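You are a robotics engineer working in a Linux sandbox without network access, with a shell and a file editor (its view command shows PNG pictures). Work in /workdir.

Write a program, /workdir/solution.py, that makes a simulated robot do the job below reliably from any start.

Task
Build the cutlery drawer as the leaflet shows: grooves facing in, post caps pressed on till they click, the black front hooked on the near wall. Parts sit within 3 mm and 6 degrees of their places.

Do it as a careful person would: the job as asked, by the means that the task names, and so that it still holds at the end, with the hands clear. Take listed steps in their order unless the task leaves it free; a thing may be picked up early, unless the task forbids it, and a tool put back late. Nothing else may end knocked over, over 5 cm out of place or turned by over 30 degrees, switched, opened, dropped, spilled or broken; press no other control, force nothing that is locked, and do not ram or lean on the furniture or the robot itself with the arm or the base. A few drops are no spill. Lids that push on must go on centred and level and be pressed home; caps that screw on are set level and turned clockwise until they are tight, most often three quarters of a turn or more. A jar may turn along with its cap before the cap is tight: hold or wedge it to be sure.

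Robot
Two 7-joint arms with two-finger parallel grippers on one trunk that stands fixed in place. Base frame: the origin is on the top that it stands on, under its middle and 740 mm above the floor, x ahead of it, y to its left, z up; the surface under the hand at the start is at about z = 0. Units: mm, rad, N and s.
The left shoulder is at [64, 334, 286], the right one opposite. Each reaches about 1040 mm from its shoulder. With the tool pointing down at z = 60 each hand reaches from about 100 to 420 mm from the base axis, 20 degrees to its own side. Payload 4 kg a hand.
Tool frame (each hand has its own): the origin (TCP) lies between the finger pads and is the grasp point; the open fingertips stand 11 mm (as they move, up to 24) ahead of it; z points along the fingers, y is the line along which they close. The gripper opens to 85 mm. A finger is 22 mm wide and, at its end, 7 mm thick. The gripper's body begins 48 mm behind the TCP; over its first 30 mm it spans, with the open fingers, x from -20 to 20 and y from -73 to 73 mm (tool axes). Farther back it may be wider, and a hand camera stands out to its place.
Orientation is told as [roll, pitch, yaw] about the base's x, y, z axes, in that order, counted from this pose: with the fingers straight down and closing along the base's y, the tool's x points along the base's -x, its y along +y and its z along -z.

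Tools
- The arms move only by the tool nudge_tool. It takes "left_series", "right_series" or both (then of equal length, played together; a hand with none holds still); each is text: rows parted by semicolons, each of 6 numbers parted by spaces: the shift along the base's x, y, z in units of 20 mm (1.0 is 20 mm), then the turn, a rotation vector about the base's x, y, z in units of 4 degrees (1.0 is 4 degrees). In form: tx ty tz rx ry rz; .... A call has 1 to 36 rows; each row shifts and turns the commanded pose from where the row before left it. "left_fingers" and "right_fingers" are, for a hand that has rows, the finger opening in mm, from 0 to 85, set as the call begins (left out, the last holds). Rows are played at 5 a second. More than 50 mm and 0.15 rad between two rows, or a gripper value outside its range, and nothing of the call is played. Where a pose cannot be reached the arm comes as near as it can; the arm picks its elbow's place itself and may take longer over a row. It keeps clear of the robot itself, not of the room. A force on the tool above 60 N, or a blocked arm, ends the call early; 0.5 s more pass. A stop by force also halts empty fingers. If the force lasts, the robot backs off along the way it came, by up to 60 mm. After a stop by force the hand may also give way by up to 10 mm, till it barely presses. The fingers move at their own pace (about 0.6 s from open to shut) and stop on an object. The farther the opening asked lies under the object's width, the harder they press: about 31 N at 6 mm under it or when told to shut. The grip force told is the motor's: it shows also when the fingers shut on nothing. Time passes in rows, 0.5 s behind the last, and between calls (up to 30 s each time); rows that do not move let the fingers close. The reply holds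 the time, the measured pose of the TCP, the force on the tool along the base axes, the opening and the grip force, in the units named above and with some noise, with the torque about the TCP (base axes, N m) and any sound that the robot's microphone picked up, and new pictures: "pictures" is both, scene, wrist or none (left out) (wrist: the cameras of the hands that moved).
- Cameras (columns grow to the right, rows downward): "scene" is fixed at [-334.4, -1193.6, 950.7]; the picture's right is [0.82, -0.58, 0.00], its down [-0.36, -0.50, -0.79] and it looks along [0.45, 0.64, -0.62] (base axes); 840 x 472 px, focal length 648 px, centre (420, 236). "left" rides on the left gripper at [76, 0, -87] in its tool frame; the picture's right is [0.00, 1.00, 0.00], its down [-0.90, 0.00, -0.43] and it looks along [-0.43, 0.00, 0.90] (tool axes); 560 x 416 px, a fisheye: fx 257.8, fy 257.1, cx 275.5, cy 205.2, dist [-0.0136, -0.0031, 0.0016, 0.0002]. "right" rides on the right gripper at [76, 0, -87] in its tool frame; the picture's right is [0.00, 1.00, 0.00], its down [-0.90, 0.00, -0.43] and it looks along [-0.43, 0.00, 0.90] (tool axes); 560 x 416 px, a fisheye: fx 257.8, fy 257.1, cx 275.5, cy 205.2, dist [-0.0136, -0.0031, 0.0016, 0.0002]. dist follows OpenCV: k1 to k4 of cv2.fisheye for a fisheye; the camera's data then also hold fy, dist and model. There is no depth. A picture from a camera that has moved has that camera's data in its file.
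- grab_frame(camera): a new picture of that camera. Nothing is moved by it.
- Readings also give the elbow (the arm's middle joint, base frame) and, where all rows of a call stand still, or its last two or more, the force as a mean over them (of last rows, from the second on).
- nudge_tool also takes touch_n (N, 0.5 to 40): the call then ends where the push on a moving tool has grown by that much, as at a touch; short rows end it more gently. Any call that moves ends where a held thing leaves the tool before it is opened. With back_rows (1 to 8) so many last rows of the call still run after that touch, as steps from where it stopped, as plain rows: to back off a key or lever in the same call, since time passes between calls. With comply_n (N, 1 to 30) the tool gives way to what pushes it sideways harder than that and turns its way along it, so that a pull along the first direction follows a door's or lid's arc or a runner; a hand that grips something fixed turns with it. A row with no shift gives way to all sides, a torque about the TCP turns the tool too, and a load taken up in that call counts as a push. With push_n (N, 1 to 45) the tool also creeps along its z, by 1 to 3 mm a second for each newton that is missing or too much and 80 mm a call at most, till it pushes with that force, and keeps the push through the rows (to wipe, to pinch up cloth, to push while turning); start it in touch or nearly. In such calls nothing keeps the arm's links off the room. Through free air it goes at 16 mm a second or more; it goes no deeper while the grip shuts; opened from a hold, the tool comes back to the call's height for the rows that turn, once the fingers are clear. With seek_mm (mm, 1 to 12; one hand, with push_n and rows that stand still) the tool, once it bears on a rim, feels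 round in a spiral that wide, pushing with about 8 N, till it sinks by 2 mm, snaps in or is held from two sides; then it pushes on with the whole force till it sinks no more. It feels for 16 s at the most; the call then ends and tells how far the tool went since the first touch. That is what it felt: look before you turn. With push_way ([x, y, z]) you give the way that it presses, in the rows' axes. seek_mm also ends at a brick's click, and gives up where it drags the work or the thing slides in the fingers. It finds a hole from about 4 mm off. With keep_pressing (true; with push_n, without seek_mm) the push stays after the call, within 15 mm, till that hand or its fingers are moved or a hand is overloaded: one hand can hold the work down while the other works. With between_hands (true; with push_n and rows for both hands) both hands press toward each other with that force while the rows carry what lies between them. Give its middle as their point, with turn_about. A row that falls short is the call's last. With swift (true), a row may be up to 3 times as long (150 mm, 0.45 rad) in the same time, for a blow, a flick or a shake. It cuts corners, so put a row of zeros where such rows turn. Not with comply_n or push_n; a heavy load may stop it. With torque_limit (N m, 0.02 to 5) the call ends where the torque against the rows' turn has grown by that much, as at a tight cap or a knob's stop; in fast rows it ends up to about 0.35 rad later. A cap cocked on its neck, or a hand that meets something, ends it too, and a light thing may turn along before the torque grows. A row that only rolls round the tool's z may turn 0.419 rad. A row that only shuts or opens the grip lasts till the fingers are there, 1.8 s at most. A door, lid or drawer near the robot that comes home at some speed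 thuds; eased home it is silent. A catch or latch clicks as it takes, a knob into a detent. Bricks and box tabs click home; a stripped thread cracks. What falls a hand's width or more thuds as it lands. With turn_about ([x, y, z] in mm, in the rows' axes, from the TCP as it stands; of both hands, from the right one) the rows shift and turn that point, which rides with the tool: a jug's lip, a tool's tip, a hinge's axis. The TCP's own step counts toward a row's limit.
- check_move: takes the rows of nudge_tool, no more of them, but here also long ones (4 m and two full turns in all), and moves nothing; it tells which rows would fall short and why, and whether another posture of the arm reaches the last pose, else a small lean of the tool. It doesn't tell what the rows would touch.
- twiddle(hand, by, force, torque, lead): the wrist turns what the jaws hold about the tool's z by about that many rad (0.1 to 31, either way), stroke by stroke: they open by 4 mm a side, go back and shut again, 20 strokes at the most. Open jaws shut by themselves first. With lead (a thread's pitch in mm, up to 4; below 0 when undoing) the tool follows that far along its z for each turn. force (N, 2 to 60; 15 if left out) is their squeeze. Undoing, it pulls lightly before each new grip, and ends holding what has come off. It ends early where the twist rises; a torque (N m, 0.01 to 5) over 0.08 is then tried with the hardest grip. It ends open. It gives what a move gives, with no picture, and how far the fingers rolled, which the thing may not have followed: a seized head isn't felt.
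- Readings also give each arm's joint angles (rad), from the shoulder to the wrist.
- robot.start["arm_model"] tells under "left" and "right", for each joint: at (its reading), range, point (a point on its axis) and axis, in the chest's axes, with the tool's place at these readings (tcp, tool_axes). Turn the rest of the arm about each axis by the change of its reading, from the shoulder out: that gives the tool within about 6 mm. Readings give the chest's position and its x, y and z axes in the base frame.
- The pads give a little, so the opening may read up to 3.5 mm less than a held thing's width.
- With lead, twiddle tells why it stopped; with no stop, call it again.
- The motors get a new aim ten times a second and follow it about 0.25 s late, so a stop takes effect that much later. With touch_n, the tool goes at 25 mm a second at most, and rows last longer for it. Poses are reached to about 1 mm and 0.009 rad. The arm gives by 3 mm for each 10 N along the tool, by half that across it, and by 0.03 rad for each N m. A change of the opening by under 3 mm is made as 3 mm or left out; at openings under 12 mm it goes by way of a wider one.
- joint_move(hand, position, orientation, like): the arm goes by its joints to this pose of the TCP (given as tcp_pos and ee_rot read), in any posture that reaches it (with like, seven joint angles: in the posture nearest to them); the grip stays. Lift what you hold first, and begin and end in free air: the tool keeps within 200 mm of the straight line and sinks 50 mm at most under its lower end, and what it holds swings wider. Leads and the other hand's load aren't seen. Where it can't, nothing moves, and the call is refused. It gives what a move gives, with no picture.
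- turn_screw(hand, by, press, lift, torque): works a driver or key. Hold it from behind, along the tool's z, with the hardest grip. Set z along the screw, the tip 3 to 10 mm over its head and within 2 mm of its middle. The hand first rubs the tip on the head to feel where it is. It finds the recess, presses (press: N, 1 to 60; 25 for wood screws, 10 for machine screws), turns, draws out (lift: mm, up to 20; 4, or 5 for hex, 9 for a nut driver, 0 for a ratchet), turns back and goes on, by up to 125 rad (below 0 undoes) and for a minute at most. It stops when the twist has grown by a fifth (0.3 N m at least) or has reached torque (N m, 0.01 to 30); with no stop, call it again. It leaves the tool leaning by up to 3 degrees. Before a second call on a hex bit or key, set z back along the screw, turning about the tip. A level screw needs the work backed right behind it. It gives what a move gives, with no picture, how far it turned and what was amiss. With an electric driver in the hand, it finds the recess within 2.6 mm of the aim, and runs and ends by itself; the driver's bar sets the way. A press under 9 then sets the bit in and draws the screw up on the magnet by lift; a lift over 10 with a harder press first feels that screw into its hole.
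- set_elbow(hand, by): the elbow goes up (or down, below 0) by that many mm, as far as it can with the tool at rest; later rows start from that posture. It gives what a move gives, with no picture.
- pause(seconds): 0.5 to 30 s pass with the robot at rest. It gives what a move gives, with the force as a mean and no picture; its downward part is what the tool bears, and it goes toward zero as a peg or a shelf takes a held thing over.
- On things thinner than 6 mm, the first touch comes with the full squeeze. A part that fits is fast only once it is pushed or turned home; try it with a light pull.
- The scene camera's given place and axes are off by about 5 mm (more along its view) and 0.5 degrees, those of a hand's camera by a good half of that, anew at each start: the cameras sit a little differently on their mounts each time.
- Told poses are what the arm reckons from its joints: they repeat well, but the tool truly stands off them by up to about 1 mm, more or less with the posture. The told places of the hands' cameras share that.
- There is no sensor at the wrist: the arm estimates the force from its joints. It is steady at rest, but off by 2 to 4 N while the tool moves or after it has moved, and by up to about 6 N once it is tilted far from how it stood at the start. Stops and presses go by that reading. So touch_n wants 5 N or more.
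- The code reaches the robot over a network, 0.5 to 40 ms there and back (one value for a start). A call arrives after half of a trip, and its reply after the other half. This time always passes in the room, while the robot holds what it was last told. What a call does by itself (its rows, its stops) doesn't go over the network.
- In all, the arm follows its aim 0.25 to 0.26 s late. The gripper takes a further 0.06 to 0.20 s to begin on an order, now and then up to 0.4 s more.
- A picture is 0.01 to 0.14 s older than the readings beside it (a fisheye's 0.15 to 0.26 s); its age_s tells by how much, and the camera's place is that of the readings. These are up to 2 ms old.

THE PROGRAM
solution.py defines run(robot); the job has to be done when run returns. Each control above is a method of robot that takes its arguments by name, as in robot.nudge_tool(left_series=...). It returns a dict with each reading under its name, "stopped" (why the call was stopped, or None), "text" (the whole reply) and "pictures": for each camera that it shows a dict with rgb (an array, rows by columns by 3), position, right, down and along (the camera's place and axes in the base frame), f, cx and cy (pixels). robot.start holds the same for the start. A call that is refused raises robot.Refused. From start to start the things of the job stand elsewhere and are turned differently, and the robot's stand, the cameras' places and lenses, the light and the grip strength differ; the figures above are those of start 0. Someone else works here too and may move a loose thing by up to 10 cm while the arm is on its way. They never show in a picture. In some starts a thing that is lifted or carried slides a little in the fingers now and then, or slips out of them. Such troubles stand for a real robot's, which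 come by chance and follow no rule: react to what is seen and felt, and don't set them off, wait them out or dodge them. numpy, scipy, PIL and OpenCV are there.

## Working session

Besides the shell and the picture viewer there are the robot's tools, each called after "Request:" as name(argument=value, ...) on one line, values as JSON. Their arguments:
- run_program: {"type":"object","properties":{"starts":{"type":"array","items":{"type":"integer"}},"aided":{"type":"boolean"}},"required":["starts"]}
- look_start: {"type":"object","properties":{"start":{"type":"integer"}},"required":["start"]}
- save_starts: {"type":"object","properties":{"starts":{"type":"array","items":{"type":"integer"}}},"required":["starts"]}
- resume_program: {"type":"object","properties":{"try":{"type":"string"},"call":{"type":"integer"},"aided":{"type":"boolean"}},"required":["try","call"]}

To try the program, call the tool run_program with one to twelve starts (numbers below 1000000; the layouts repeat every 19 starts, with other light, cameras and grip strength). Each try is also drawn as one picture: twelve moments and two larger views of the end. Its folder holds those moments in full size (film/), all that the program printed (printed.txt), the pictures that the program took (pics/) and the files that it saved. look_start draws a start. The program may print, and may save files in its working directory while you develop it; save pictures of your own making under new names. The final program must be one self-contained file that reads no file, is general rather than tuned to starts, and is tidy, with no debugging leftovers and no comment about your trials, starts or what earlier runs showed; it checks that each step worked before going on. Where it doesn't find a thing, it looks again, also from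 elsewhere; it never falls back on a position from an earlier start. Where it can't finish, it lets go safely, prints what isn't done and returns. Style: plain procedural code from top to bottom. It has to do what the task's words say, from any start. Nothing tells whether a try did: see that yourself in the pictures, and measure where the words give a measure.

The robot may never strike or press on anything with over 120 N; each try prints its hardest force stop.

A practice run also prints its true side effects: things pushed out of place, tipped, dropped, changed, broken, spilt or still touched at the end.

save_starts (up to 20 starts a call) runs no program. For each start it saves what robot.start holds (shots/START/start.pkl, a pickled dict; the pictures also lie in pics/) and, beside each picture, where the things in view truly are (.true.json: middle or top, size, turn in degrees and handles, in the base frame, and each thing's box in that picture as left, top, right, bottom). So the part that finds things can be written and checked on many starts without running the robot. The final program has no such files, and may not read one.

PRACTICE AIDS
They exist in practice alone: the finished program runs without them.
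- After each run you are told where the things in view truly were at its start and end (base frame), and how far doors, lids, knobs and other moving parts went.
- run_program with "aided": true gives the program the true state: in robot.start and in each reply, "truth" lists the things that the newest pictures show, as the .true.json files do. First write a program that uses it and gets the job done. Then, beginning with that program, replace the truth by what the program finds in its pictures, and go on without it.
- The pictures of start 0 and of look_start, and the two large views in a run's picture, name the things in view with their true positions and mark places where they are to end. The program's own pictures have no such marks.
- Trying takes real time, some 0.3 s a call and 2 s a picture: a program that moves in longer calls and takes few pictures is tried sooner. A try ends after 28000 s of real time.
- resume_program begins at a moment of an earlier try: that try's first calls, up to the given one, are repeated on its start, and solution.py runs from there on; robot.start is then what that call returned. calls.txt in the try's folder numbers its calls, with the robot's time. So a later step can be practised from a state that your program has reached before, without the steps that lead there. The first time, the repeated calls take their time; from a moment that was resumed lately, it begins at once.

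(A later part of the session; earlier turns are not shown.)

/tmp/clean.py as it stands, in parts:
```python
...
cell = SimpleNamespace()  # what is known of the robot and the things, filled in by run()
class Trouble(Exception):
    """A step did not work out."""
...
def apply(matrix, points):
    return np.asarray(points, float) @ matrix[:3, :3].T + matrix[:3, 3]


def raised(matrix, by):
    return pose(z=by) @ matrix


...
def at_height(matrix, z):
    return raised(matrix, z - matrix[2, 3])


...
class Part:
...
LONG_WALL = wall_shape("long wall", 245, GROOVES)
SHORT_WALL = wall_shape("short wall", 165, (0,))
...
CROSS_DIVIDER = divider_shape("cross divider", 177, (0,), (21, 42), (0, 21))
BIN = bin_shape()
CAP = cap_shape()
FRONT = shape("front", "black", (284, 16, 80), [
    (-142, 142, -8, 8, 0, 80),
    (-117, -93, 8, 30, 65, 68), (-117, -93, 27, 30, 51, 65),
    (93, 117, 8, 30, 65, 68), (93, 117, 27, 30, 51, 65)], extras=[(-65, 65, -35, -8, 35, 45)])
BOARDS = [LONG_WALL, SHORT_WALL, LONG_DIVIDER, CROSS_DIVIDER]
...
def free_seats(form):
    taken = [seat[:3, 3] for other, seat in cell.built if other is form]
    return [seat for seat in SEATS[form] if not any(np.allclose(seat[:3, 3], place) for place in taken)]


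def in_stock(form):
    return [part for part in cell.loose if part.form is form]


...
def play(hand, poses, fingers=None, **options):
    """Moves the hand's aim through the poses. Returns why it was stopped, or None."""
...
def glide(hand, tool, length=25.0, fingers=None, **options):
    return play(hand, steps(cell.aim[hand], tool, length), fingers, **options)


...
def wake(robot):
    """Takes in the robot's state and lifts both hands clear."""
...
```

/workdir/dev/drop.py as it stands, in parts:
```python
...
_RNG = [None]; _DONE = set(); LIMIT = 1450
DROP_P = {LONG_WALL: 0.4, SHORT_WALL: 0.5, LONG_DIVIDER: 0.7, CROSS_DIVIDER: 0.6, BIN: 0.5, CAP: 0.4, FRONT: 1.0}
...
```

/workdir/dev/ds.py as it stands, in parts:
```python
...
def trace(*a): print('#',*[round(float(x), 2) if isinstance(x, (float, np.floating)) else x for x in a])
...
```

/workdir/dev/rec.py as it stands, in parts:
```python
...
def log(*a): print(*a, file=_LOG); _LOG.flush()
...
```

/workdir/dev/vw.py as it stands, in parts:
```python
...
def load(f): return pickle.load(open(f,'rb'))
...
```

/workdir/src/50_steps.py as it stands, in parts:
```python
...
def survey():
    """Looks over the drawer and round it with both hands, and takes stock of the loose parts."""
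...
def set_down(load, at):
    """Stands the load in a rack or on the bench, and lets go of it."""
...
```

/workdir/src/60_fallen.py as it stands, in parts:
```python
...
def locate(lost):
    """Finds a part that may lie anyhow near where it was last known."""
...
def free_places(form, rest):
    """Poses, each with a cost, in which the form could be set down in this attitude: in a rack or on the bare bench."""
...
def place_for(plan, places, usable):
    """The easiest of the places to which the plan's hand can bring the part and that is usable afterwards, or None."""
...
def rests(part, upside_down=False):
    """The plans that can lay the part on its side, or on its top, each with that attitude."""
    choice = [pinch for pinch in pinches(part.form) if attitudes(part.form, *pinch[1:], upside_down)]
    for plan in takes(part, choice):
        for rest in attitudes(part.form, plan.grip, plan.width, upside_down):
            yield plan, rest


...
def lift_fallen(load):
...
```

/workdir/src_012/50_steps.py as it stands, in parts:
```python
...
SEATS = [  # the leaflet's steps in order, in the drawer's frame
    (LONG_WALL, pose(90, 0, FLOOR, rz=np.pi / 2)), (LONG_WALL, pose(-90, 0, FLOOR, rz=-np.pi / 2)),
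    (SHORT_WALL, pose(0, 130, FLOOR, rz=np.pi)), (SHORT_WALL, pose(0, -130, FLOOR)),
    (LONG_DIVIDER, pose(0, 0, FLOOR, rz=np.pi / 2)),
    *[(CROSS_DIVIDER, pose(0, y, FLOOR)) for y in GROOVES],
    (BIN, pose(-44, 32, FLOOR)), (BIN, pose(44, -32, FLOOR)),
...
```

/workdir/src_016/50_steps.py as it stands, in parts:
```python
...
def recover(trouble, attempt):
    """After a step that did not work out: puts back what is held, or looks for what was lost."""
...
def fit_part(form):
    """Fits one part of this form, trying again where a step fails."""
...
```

Request:
resume_program(try="028_start153", call=421, aided=true)

```text
start 153: the program ran to its end; ended at 1087 s after 122 calls; force stops 0; side effects: none; picture: runs/030_start153/film.png
truly, at the start (base frame, mm): long drawer wall middle [340.0, 495.0, 34.0], turned -90.0 degrees; short drawer wall middle [310.0, -30.0, 34.0], turned 180.0 degrees; drawer bin middle [274.0, -301.0, 28.0], turned 138.0 degrees; long drawer wall middle [395.0, 495.0, 34.0], turned -90.0 degrees; short drawer wall middle [310.0, -74.0, 34.0], turned 180.0 degrees; drawer bin middle [441.0, -243.0, 28.0], turned 180.0 degrees; long divider middle [450.0, 495.0, 25.0], turned -90.0 degrees; cross divider middle [310.0, -118.0, 25.0], turned 0.0 degrees; cross divider middle [310.0, -162.0, 25.0], turned 0.0 degrees; cross divider middle [310.0, -206.0, 25.0], turned 0.0 degrees; hook-on drawer front middle [262.0, 495.0, 44.0], turned -90.0 degrees; post cap middle [219.0, 272.0, 8.0], turned -124.0 degrees; post cap middle [186.0, 219.0, 8.0], turned -121.0 degrees; post cap middle [162.0, 147.0, 8.0], turned 109.0 degrees; post cap middle [223.0, 170.0, 8.0], turned 23.0 degrees; side sprayer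 middle [473.0, 800.0, 73.0], turned -90.0 degrees
truly, at the end (base frame, mm): long drawer wall middle [301.0, 168.0, 42.0], turned 90.0 degrees; short drawer wall middle [391.0, 40.0, 42.0], turned 0.0 degrees; drawer bin middle [274.0, -301.0, 28.0], turned 138.0 degrees; long drawer wall middle [481.0, 171.0, 42.0], turned -90.0 degrees; short drawer wall middle [390.0, 300.0, 42.0], turned 0.0 degrees; drawer bin middle [441.0, -243.0, 28.0], turned 180.0 degrees; long divider middle [450.0, 495.0, 25.0], turned -90.0 degrees; cross divider middle [310.0, -118.0, 25.0], turned 0.0 degrees; cross divider middle [310.0, -162.0, 25.0], turned 0.0 degrees; cross divider middle [310.0, -206.0, 25.0], turned 0.0 degrees; hook-on drawer front middle [262.0, 495.0, 44.0], turned -90.0 degrees; post cap middle [219.0, 272.0, 8.0], turned -124.0 degrees; post cap middle [186.0, 219.0, 8.0], turned -121.0 degrees; post cap middle [162.0, 147.0, 8.0], turned 109.0 degrees; post cap middle [223.0, 170.0, 8.0], turned 23.0 degrees; side sprayer middle [473.0, 800.0, 73.0], turned -90.0 degrees
Not built in: long divider, cross divider, cross divider, cross divider, bin, bin, post cap, post cap, post cap, post cap, front
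```

```bash
cd /workdir; grep -v -E '^# (fit|colour)' runs/030_start153/log.txt | cut -c1-190 | sed -E 's/ J .*(\{|\[)/ \1/' | grep -v ' view ' | head -70
```

```text
===== 3 short wall 831.9 cpu 1
  835.2 r 10 to [ 410. -333.  247.] err [-0.2 -1.5  0.7] [-0.3 -0.  -0.2] F [0.6, -0.7, -0.8] M [0.22, -0.01, -0.04] w 85.2 E 8 J 0.2 0.2 0.2 1.9 -0.0 1.1 -0.8  
  837.7 r 10 to [334.1  39.5 162.9] err [-1.1 -0.5  0.2] [-0.3 -0.  -0.3] F [1.0, -0.3, -0.2] M [0.18, 0.05, -0.02] w 85.2 E 16 J 0.9 0.5 -0.1 1.7 0.0 1.0 -1.4  
  841.1 r 7 to [306.   21.6 162.9] err [ 1.  -0.1  1.1] [ 0.  -0.2  0.2] F [1.3, 1.0, -0.3] M [0.03, 0.1, -0.04] w 85.2 E 44 J 0.8 0.5 -0.3 1.8 0.2 0.9 -0.7  
  842.8 r 6 to [282.4   6.6 162.9] err [0.8 0.8 1. ] [0.2 0.2 0.4] F [0.4, -0.2, -0.5] M [-0.04, -0.01, -0.07] w 85.2 E 73 J 0.6 0.5 -0.5 1.9 0.3 0.9 -0.1  
# elbow [-62.  38.   9.]
  846.7 r 7 to [300.3 -21.  163.2] err [-0.   0.2 -0.1] [ 0.4 -0.1  0.2] F [0.4, 0.1, -0.8] M [0.22, 0.04, 0.17] w 85.2 E 65 J 0.5 0.4 -0.5 1.9 0.2 0.9 0.9  
  848.4 r 6 to [315.4 -45.2 162.9] err [-0.5 -0.  -0.3] [0.2 0.2 0.3] F [-0.8, 0.4, 0.1] M [0.16, -0.14, -0.05] w 85.2 E 92 J 0.3 0.4 -0.7 1.9 0.4 0.9 1.5  
# elbow [-71.  57.  13.]
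  853.1 r 11 to [328.1 -33.2 162.9] err [ 0.   0.4 -0.5] [-0.   0.  -0.4] F [-0.2, 0.3, 0.4] M [0.01, -0.07, -0.1] w 85.2 E 25 J 0.7 0.4 -0.2 1.9 0.1 0.9 0.4  
  855.8 r 11 to [340.8 -21.3 162.9] err [ 1.5  0.3 -0.3] [ 0.   0.  -0.2] F [0.5, 0.0, 0.2] M [0.16, -0.02, -0.08] w 85.2 E 20 J 1.0 0.4 0.2 1.8 -0.1 0.9 -0.8  
  858.3 r 10 to [352.4 -10.5 162.9] err [ 1.2  0.  -0.3] [-0.   0.1 -0.2] F [1.1, 0.4, 0.4] M [0.18, 0.15, 0.1] w 85.2 E 64 J 1.2 0.5 0.5 1.8 -0.3 1.0 -1.9  
# located short wall [324.6  -3.1  20.3] [ 0. 71. 19.] 1.24 0.61
# truly [324.0, -2.0, 20.0] tilt 108 yaw 0.0 [6.0, 34.0]
# !slide short wall left [324.61  -3.11  51.6    3.14   0.     0.  ] [15.  0.]
  868.1 r 10 to [ 417.  -375.7  251.4] err [ 0.7  1.  -1.4] [ 0.2  0.  -0.2] F [0.3, 0.4, 0.7] M [0.09, -0.08, 0.06] w 85.2 E 50 J 0.5 0.2 0.8 1.9 -0.2 1.1 -1.0  
  870.4 r 9 to [ 274.9 -675.   330. ] err [ 0.3  0.6 -1.5] [ 0.3 -0.   0.3] F [0.3, 0.7, 2.2] M [0.11, -0.04, 0.03] w 85.2 E 83 J -0.3 0.3 1.0 1.5 -0.3 1.4 0.1  
  872.9 l 10 to [408.5 331.7 226.7] err [ 0.2 -0.6 -0.6] [ 0.4 -0.4 -0.1] F [0.7, 0.6, -0.3] M [-0.02, 0.06, 0.07] w 0.0 E 18 J -0.2 0.2 -0.2 1.9 0.0 1.0 -0.6  
  875.4 l 10 to [324.6  -3.1 111.6] err [-0.2 -1.3 -0.7] [ 0.  -0.  -0.1] F [0.4, 0.5, -1.2] M [-0.1, 0.02, 0.18] w 0.0 E 69 J 0.6 0.6 -0.4 1.8 0.3 0.8 -1.2  
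  877.9 l 4 to [324.6  -3.1  63.6] err [ 0.9  0.6 -0.8] [-0.1  0.  -0. ] F [0.3, 0.7, -0.5] M [-0.01, 0.09, 0.01] w 0.0 E 70 {'touch_n': 7} 
  880.6 l 10 to [324.6  -3.1  45.6] err [ 0.8 -0.8  5.1] [-0.2 -0.   0. ] F [-1.0, 1.6, 0.8] M [-0.22, -0.28, 0.01] w 0.0 E 68 ['stopped in row
  882.0 l 4 to [339.6  -3.1  50.7] err [-1.8 -0.8 -0.6] [-0.3 -0.1 -0.2] F [-5.6, 0.0, 9.3] M [-0.21, -0.06, -0.01] w 0.0 E 69 [0, 0
  883.6 l 5 to [337.7  -3.6 110.1] err [ 1.1  2.2 -3.3] [ 0.3 -0.3  0. ] F [-0.6, 1.6, 0.9] M [-0.23, -0.21, -0.07] w 0.0 E 68 J 0.6 0.6 -0.4 1.8 0.3 0.8 -1.2  
  886.9 l 10 to [409.9 331.7 226.4] err [ 0.6 -0.  -0.9] [ 0.2  0.2 -0. ] F [-0.7, 1.1, -1.6] M [-0.18, -0.19, 0.02] w 0.0 E 17 J -0.2 0.2 -0.2 1.9 0.0 1.0 -0.6  
  889.5 l 10 to [274.9 675.  330. ] err [-0.3 -0.1 -1.2] [0.1 0.1 0.3] F [-0.2, 0.5, -0.1] M [-0.23, -0.16, -0.04] w 0.0 E 11 J -0.8 0.2 0.2 1.5 -0.1 1.4 -0.1  
# elbow [-74. -37.  10.]
  894.0 r 10 to [ 411.2 -333.1  246.6] err [-0.4 -1.5 -0.3] [0.3 0.  0.2] F [0.3, 0.9, -0.4] M [0.11, -0.01, -0.02] w 85.2 E 19 J 0.3 0.2 0.4 1.9 -0.1 1.1 -0.7  
  896.5 r 10 to [347.2  38.4 162.7] err [-0.3 -0.5 -0.9] [-0.2  0.1  0.2] F [0.6, -1.0, 0.6] M [0.25, 0.04, 0.22] w 85.2 E 2 J 0.9 0.5 0.1 1.7 -0.0 1.0 -1.3  
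  899.9 r 7 to [319.3  20.6 162.4] err [-0.7  0.3 -0. ] [0.2 0.3 0.3] F [0.4, -1.0, 0.3] M [0.35, -0.01, 0.0] w 85.2 E 27 J 0.8 0.5 -0.2 1.8 0.1 0.9 -0.6  
  901.6 r 6 to [295.5   5.5 162.7] err [-0.7  0.5  0.1] [ 0.1 -0.   0.3] F [1.3, 1.0, 0.5] M [0.05, 0.18, 0.07] w 85.2 E 51 J 0.7 0.4 -0.4 1.8 0.2 0.9 0.0  
  904.2 r 7 to [313.  -22.3 162.7] err [ 0.2  0.1 -0.4] [-0.  -0.1  0.2] F [1.0, 0.2, 0.8] M [0.17, 0.11, -0.01] w 85.2 E 80 J 0.5 0.5 -0.6 1.9 0.3 0.9 0.8  
# elbow [-64.  47.  10.]
  907.1 r 6 to [328.4 -46.2 162.7] err [-0.3  0.2 -0.6] [-0.  -0.1  0.4] F [-0.4, 0.2, 0.2] M [0.04, -0.09, 0.12] w 85.2 E 80 J 0.4 0.4 -0.6 1.9 0.3 0.9 1.6  
# elbow [-60.  51.   9.]
  911.7 r 11 to [341.1 -34.3 162.5] err [ 0.6  0.2 -0.1] [-0.  -0.  -0.4] F [0.3, -0.6, 0.7] M [-0.01, 0.08, 0.0] w 85.2 E 11 J 0.8 0.4 -0.0 1.9 0.0 0.9 0.5  
  914.4 r 11 to [353.9 -22.4 162.6] err [ 1.7  0.5 -0. ] [ 0.3  0.1 -0.3] F [0.2, -0.6, 0.1] M [0.2, 0.03, 0.03] w 85.2 E 34 J 1.0 0.4 0.3 1.8 -0.2 0.9 -0.7  
  916.9 r 10 to [365.5 -11.6 162.7] err [1.2 1.  0. ] [-0.   0.1 -0.4] F [-1.0, 0.5, 0.5] M [-0.01, -0.31, -0.09] w 85.2 E 86 J 1.2 0.5 0.7 1.8 -0.4 1.0 -1.8  
# located short wall [336.  -3.  21.] [ 0. 89.  1.] 1.17 0.6
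# truly [336.0, -2.0, 21.0] tilt 91 yaw 1.0 [16.0, 26.0]
# rescue short wall left 60.0 [ 0.   15.02 30.   -0.   -2.22  2.22] [302.88  31.07 198.31   0.77  -0.5   -0.21]
# rescue short wall right 10.0 [46.47  0.   61.99  3.03  0.   -0.81] [310.06 -32.07   4.04   0.     0.    -0.  ]
# elbow [ 58. -62.  12.]
  926.0 r 10 to [ 417.1 -375.   251.3] err [ 0.4 -0.5  0.4] [0.4 0.1 0.1] F [-0.6, 1.3, 1.0] M [0.01, 0.12, -0.09] w 85.2 E 43 J 0.4 0.2 0.7 1.9 -0.2 1.1 -1.0  
  928.5 r 9 to [ 274.9 -675.   330. ] err [-0.1  0.6 -0.5] [ 0.1  0.1 -0.1] F [0.0, -0.4, 0.0] M [0.19, 0.13, 0.08] w 85.2 E 77 J -0.3 0.3 0.9 1.5 -0.2 1.4 0.1  
  932.0 l 11 to [413.9 350.  225.8] err [ 0.5  1.1 -0.4] [-0.   0.   0.1] F [0.4, 0.4, 1.2] M [-0.14, -0.06, 0.07] w 78.5 E 32 J 0.4 0.2 0.5 1.9 -0.1 1.0 -1.7  
  934.5 l 10 to [393.9 259.5 199. ] err [ 0.1 -0.1 -0.1] [ 0.2  0.3 -0.3] F [0.0, 1.5, -0.2] M [-0.32, 0.01, 0.05] w 78.5 E 10 J 0.4 0.2 0.2 2.0 -0.1 0.9 -0.7  
  937.1 l 10 to [373.9 169.  172.1] err [ 0.2 -0.2 -0.5] [ 0.1 -0.3 -0.1] F [0.3, 0.8, 0.3] M [-0.15, -0.06, 0.01] w 78.5 E 15 J 0.4 0.3 -0.1 2.0 0.0 0.8 0.2  
  939.6 l 10 to [354.   78.5 145.2] err [ 0.4 -1.4 -0.6] [-0.  -0.1 -0.3] F [-0.3, 0.7, 0.6] M [-0.07, -0.15, 0.02] w 78.5 E 60 J 0.4 0.4 -0.4 1.9 0.2 0.8 1.0  
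  942.1 l 10 to [336.  -3.  81.] err [ 0.  -1.8 -1.1] [-0.3 -0.  -0.2] F [-0.7, 1.4, -0.1] M [-0.23, -0.19, 0.07] w 78.5 E 116 J 0.5 0.7 -0.6 1.9 0.6 0.8 1.7  
  945.1 l 12 to [336.  -3.  36.] err [-0.4 -0.5 -0.3] [-0.3 -0.1 -0.2] F [-0.5, 1.0, -0.2] M [-0.09, -0.14, 0.02] w 78.5 E 113 {'touch_n': 7} 
  947.1 l 3 to [336.  -3.  36.] err [ 0.4  0.2 -0.1] [-0.   0.3 -0.2] F [-0.2, 0.8, 0.3] M [-0.2, -0.02, -0.03] w 60.0 E 114 J 0.5 0.8 -0.6 1.9 0.6 0.7 1.7  
  948.6 l 5 to [336.   -3.   60.9] err [-0.1 -0.3  0.3] [-0.   0.3 -0.2] F [0.3, 1.0, -1.4] M [-0.21, -0.03, -0.09] w 60.0 E 116 {'touch_n': 12} 
  950.1 l 4 to [336.  -3. 146.] err [ 0.1 -0.   0.4] [-0.   0.3 -0.2] F [-0.7, 0.8, -1.5] M [-0.13, -0.22, -0.05] w 60.0 E 115 J 0.4 0.6 -0.7 1.8 0.5 1.0 1.8  
# elbow [-92. -67.  22.]
  954.1 l 10 to [326.4   2.2 181.3] err [-0.3 -0.   0. ] [-0.  -0.2 -0.2] F [1.0, 1.2, -1.3] M [-0.06, -0.02, -0.01] w 60.0 E 8 J 1.0 0.4 -0.0 1.9 0.2 0.8 0.9  
  956.6 l 9 to [316.9   7.4 192.8] err [-0.3  0.5  0.3] [ 0.3  0.1 -0.3] F [2.1, 1.4, -1.0] M [-0.23, 0.21, 0.02] w 60.0 E 26 J 1.2 0.5 0.2 1.6 0.1 1.2 -0.2  
  959.1 l 9 to [307.3  12.7 204.3] err [-0.2  0.   0.5] [ 0.3 -0.1 -0.1] F [-0.2, -0.5, 0.4] M [-0.03, -0.16, -0.04] w 60.0 E 64 J 1.1 0.7 0.5 1.4 -0.3 1.6 -0.9  
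# elbow [47. 44.  9.]
  962.6 l 9 to [297.8  17.9 215.8] err [-0.7  0.8  0.5] [-0.3 -0.   0.1] F [-0.9, 0.6, -1.0] M [-0.08, -0.17, 0.11] w 60.0 E 60 J 0.8 0.6 0.5 1.7 -0.7 1.5 -1.6  
  964.9 l 9 to [288.2  23.1 227.4] err [-1.6  1.   0.9] [ 0.  -0.2 -0. ] F [0.5, 2.2, -2.1] M [-0.35, -0.23, -0.04] w 60.0 E 24 J 0.9 0.1 0.6 2.4 -1.3 0.9 -1.9  
# elbow [-68. -35.   9.]
  968.5 r 8 to [ 417.5 -371.3  319.4] err [0.8 0.3 0.7] [ 0.1 -0.2  0.2] F [0.8, -0.2, 0.9] M [0.14, 0.2, 0.07] w 39.5 E 3 J -0.1 0.1 0.4 1.8 -0.5 1.2 0.1  
  971.3 r 8 to [310.1 -78.9 310.2] err [ 1.5 -1.8  0.2] [-0.1 -0.1  0.2] F [0.4, 0.9, 1.0] M [0.06, 0.04, 0.02] w 39.5 E 5 J 0.2 -0.0 0.0 2.2 -0.9 1.1 0.4  
  976.1 r 21 to [310.4 -22.3 253.7] err [1.2 0.6 0.1] [-0.1  0.   0.2] F [2.4, -0.3, 2.5] M [-0.26, 0.23, 0.41] w 39.5 E 8 {'touch_n': 7} 
  978.3 r 3 to [310.4 -22.3 253.7] err [1.  0.6 0.4] [-0.4 -0.1  0.1] F [2.5, -1.2, 2.2] M [-0.35, 0.14, 0.17] w 10.0 E 9 J 0.3 0.1 -0.1 2.3 -1.1 0.8 0.5  
  979.4 l 3 to [286.3  24.3 228.6] err [0.1 0.1 0. ] [-0.  0.  0.] F [-0.4, 2.6, -0.5] M [-0.18, -0.17, 0.14] w 78.5 E 25 J 0.9 0.1 0.6 2.4 -1.3 0.9 -1.9  
  981.4 l 7 to [286.6  87.6 292.6] err [-0.2  0.3 -0.4] [-0.  -0.   0.1] F [0.1, 2.0, -1.5] M [-0.33, -0.13, 0.01] w 78.5 E 22 J 0.8 -0.1 0.6 2.3 -0.9 1.0 -2.2  
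  983.7 l 9 to [390.7 389.4 312. ] err [-0.9  0.  -0.6] [-0.2 -0.1 -0. ] F [-1.1, 2.3, -0.4] M [-0.44, -0.3, 0.05] w 78.5 E 82 J 0.2 0.4 0.8 1.6 -0.4 1.7 -1.2  
# elbow [-35.  74.  11.]
  987.1 l 8 to [274.9 675.  330. ] err [-1.2 -0.1 -1.2] [-0.2  0.2 -0.1] F [-1.0, 0.5, -1.6] M [-0.11, -0.23, 0.0] w 78.5 E 39 J -0.6 0.2 0.6 1.5 -0.1 1.4 -0.0  
```

```bash
cd /workdir; grep -h MODE runs/02*/log.txt | head -5; cat dev/ev2.py | head -40; sed -n 1,140p src/50_steps.py
```

```text
import sys,re,glob
def sh(s): return re.sub(r'\s+',' ',s).replace('[ ','[').replace('. ',' ').replace('.]',']').replace('.0,',',').replace('.0]',']').replace(', ',' ').replace(' ]',']').strip()
AB={'long wall':'lw','short wall':'sw','long divider':'ld','cross divider':'cd','post cap':'pc','front':'f','bin':'b'}
for a in sys.argv[1:]:
  for d in sorted(glob.glob('/workdir/runs/%s*'%a)):
    out='--- '+d.split('/')[-1]; head=None; view=0
    for l in open(d+'/log.txt'):
        l=sh(l)
        for k,v in AB.items(): l=l.replace('the '+k,v).replace(k,v)
        w=l.split()
        if l.startswith('view'): view=w[1]
        elif l.startswith('====='): head='\n'+' '.join(w[1:3])+' t%d:'%float(w[3]); continue
        e=None
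        if l.startswith('# !MODE'): out+=' '+w[2]
        elif l.startswith('# !DROP'): e='DROP'
        elif l.startswith('# !'): e=l[2:]
        elif l.startswith('# TROUBLE') and 'on purpose' not in l: e='<<'+l[10:].split(';')[0][:110]+'>>'
        elif l.startswith('# located'):
            m=re.findall(r'-?\d+\.?\d*',l); C=[float(x) for x in m[:3]]; e='\n   v%s L %s[%d %d %d] (%s %s %s) s%s'%(view,w[2],*C,*m[3:7])
        elif l.startswith('# truly'):
            m=re.findall(r'-?\d+\.?\d*',l); e='T d[%d %d %d] t%s z%s-%s'%(*[round(C[k]-float(m[k])) for k in range(3)],m[3],m[-2],m[-1])
        elif l.startswith('# rescue'): e='R:%s %s%d'%(w[2],w[3][0],float(w[4]))
        elif l.startswith('# set down'): e='sd%.0f'%float(w[3])
        if e:
            if head: out+=head; head=None
            out+=' '+e
    print(out)


# ---------------------------------------------------------------- getting to know the bench

def turn_to(hand, tool):
    return abs(wrap(heading(tool) - heading(cell.aim[hand])))


def viewpoint(hand, point, height, yaws):
    """The easiest pose that has the hand's camera over the point, or as near to that as the arm can."""
    points, outward = hand_points(85), unit(point[:2] - cell.shoulder[hand][:2])
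    for shift in (0, 30, -30, 60, -60, 100, -100, 150, -150, 200, -200):
        tools = [pose(*(point[:2] + shift * outward), height, rz=yaw) @ pose(-25) @ DOWN for yaw in yaws]
        costs = [easy(hand, tool, points) + 0.1 * turn_to(hand, tool) for tool in tools]
        if np.isfinite(min(costs)):
            return tools[int(np.argmin(costs))]
    raise Trouble("the %s hand cannot look there" % hand)


def nearest_hand(point):
    return min(HANDS, key=lambda hand: np.linalg.norm(point[:2] - cell.shoulder[hand][:2]))


def look_over(hand, point, height, yaws=np.arange(8) * np.pi / 4):
    travel(hand, viewpoint(hand, point, height, yaws), fingers=85)
    return look(hand)


def look_about(stands):
    """The views from those of the (hand, point, height, yaws) that can be reached."""
    views = []
    for stand in stands:
        with suppress(Trouble):
            views.append(look_over(*stand))
    if not views:
        raise Trouble("no hand gets to a place to look from")
    return views


def find_drawer():
    """Finds the drawer's bottom from high up and returns the views taken."""
    views = []
    for x, y in ((365, 250), (365, 480), (520, 200)):
        for hand in HANDS[::-1]:
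            cell.parked = dict.fromkeys(HANDS, True)
            views.append(look_over(hand, np.array([x, y * np.sign(cell.shoulder[hand][1])]), 400, [0]))
        cell.parked = dict.fromkeys(HANDS, False)
        score, drawer = max((spot_drawer(view) for view in views[-2:]), key=lambda find: find[0])
        if score > 0.55:
            cell.drawer = drawer
            return views
    raise Trouble("the drawer's bottom was not found")


def calibrate(hand, views):
    """Finds how the hand's camera truly sits, and its white, from views of the drawer's bottom."""
    def arrange(values):
        for view in views:
            view.camera = view.told @ pose(*values[:6])
        return [(view, BOTTOM, cell.drawer @ pose(*values[6:9], rz=values[9]), ()) for view in near]

    near = [view for view in views if np.linalg.norm(view.tool[:2, 3] - cell.drawer[:2, 3]) < 600]
    values, _, found = settle(arrange, np.zeros(10), (3, 3, 4, 0.007, 0.007, 0.007, 8, 8, 1, 0.05),
                              (12, 12, 12, 8, 8, 8, 5, 5, 3, 3, 2, 1.5))
    if found.mean() < 0.5:
        raise Trouble("the %s camera does not make out the drawer's bottom" % hand)
    cell.mount[hand], cell.drawer = pose(*values[:6]), arrange(values)[0][2]
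    cell.drawer_for[hand] = cell.drawer
    plate = apply(cell.drawer, box_points([(-70, 70, -110, 110, FLOOR, FLOOR)], 10))
    cell.white[hand] = np.median([np.median(sample(view.rgb, project(view, plate[visible(view, plate)])), 0)
                                  for view in near if visible(view, plate).sum() > 100], 0)


def bench_spots(hand, shift=(0, 0, 0)):
    """The places round the drawer, on this hand's side, where parts are looked for."""
    spots = [(0, -440, 0), (-110, -290, 0), (-180, -80, 0), (-180, 90, 0), (-90, 325, 0), (50, 325, 0)]
    return [point for point in apply(cell.drawer, np.add(spots, shift)) if nearest_hand(point) == hand]


def survey():
    """Looks over the drawer and round it with both hands, and takes stock of the loose parts."""
    views = find_drawer()
    for hand in HANDS[::-1]:
        spots, middle = bench_spots(hand), cell.drawer[:3, 3]
        stands = [(hand, point, 240, [0]) for point in spots if point[1] < middle[1]]
        stands += [(hand, middle, height, [heading(cell.drawer) + yaw])
                   for yaw, height in ((np.pi / 2, 215), (0, 130), (-np.pi / 2, 215))]
        stands += [(hand, point, 240, [0]) for point in spots if point[1] >= middle[1]]
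        views += look_about(stands)
        calibrate(hand, [view for view in views if view.hand == hand])
    cell.leaflets = leaflet_edge(views)
    take_stock(views, cell.drawer @ pose(-100, -40), (620, 1300))
    cell.slots = [part for part in cell.loose if part.form in RAILS]


def search_near(centre):
    """Looks round a place from two sides, and takes stock there anew."""
    views = look_about([(nearest_hand(centre), centre + shift, 230) for shift in ((0, 45, 0), (0, -45, 0))])
    cell.loose = [part for part in cell.loose if np.linalg.norm(part.at[:2, 3] - centre[:2]) > 110]
    take_stock(views, pose(*centre[:2]), (560, 560))


def search_bench(attempt):
    """Looks over the whole bench again, from other places at each attempt. Returns the views."""
    shift = apply(pose(rz=2.1 * attempt), (0, 70, 0))
    stands = [(hand, point, 290) for hand in HANDS[::-1] for point in bench_spots(hand, shift)]
    views = look_about(stands + [(nearest_hand(cell.drawer[:3, 3]), cell.drawer[:3, 3] + shift / 2, 250)])
    cell.loose = []
    take_stock(views, cell.drawer @ pose(-100, -40), (620, 1300))
    return views


# ---------------------------------------------------------------- choosing a grip

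def handling(depth, spare, offsets, turns, rims):
    return SimpleNamespace(depth=depth, spare=spare, offsets=offsets, turns=turns, rims=rims)


# For each form: how far down the fingertips take it and how much wider they open; where along it
# they may take it (towards the camera, best first); in how many turns it fits its seat; and how far
# above its seat it has something to enter.
HANDLING = {
    LONG_WALL: handling(26, 18, (0, 12, -12), 1, (60,)),
    SHORT_WALL: handling(24, 18, (-6, -14, 8), 1, (60,)),
    LONG_DIVIDER: handling(24, 20, (0, 12, -12), 2, (60,)),
    CROSS_DIVIDER: handling(22, 20, (19, 22), 2, (60, 21)),
    BIN: handling(12, 16, (0, 15, -15), 2, (60, 42)),
    CAP: handling(12, 16, (0,), 12, ()),
    FRONT: handling(12, 20, (0, 15, -15, 30, -30), 1, (14,))}
TILTS = (0, 2.5, -2.5, 5, -5, 9, -9, 16, -16, 24, -24, 32, -32, 40, -40, 47, -47)


def grips(form):
    """Tool poses in the part's frame, each with a cost and the width that is gripped."""
    way = HANDLING[form]
    places = [(1.2 * np.sqrt(rank), pose(offset), form.size[1]) for rank, offset in enumerate(way.offsets)]
    if form is BIN:  # or by one of its walls
        places += [(4, pose(*side * np.array(wall[:2]), rz=wall[2]), 2.2)
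                   for wall in ((38.4, 0, np.pi / 2), (0, 26.4, 0)) for side in (-1, 1)]
    turns = np.arange(0, 360, 15 if form is CAP else 180) * DEG
```

```bash
cd /workdir; cat > dev/drop2.py <<'EOF'

# ---- development only: cap drills on top of dev/drop.py
_CAPS = []
_drop_anywhere = _drop
def _drop(load):
    if load.form is not CAP or not _CAPS: return _drop_anywhere(load)
    x, y, z = _CAPS.pop(0)
    at = cell.aim[load.hand] @ load.held
    goal = at.copy(); goal[:3, 3] = apply(cell.drawer_for[load.hand], (x, y, z))
    glide(load.hand, raised(cell.aim[load.hand], max(0, 108 - at[2, 3])))
    glide(load.hand, at_height(goal, 108) @ load.grip); glide(load.hand, goal @ load.grip, 10)
    trace('!DROP', load.form.name, np.round(goal[:3, 3]))
    play(load.hand, [cell.aim[load.hand]] * 3, load.width + 8)
    raise Trouble('dropped on purpose')
def _upside():
    log('=====', 'drill', 'post cap', cell.reading['time_s'], 'cpu', round(_tm.process_time()))
    part = in_stock(CAP)[_RNG[0].integers(4)]; cell.loose.remove(part)
    for upside in (False, True):
        for plan, rest in itertools.islice(rests(part, upside), 8):
            plan.target = place_for(plan, free_places(CAP, rest), lambda p: True)
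            if plan.target is not None: break
        else:
            trace('!no way to turn it', upside); break
        trace('!turn', upside)
        lift_fallen(plan); set_down(plan, plan.target)
        part = locate(Part(CAP, plan.target, 1.0))
    cell.astray = [part]; cell.shunned = []
    recover(CAP, None, 0)
def run(robot):
    global LIMIT
    seed = int(np.asarray(robot.start['pictures']['left']['rgb']).astype(np.int64).sum()); rng = _RNG[0] = np.random.default_rng(seed)
    mode = ('early', 'late')[seed % 2]; trace('!MODE', mode, _os.getcwd())
    wake(robot)
    try:
        survey()
        if mode == 'early':
            LIMIT = 1250
            try: _upside()
            except Trouble as error: trace('TROUBLE', error)
            DROP_P.update({LONG_WALL: 0.3, SHORT_WALL: 0.5, CROSS_DIVIDER: 0.7})
        else:
            LIMIT = 1500
            for form in BOARDS: DROP_P[form] = 0
            DROP_P.update({BIN: 0.25, CAP: 0.7, FRONT: 0.7})
            _CAPS[:] = [(rng.choice([-1, 1]) * rng.uniform(30, 50), rng.choice([-32, 32]), 66), (rng.choice([-90, 90]), rng.uniform(-80, 80), 73)]
        for form in SEATS:
            while free_seats(form): fit_part(form)
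    except Trouble as trouble: print('Not done:', trouble)
    except _Over: print('time is up')
EOF
./mk.sh dev/drop.py dev/drop2.py; grep -n "def set_down" -A22 src/50_steps.py
```

```text
375:def set_down(load, at):
376-    """Stands the load in a rack or on the bench, and lets go of it."""
377-    transport(load, raised(at, 125))
378-    bring(load, raised(at, 50), 25)
379-    if abs(at[2, 3] - RACK) < 2 and lean_of(at) < 5 * DEG:
380-        bring(load, raised(at, RAIL - RACK + 3), touch_n=10)
381-        wiggle(load, raised(at, height_over(load, at) + 1), 10, 1.2)
382-    touch_down(load, at)
383-    trace("set down", height_over(load, at))
384-    let_go(load)
385-
386-
387-def ease_up(load, height, pull, away):
388-    """Lifts the load gently to a height. If it holds fast, it is let go where it was, and the hand is drawn away."""
389-    at = cell.aim[load.hand] @ load.held
390-    if at[2, 3] < height and bring(load, at_height(at, height), touch_n=pull):
391-        bring(load, at, touch_n=8)
392-        let_go(load, *away)
393-        cell.astray.append(Part(load.form, at, 1.0))
394-        raise Trouble("the %s is stuck" % load.form.name)
395-
396-
397-def put_back(load):
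```

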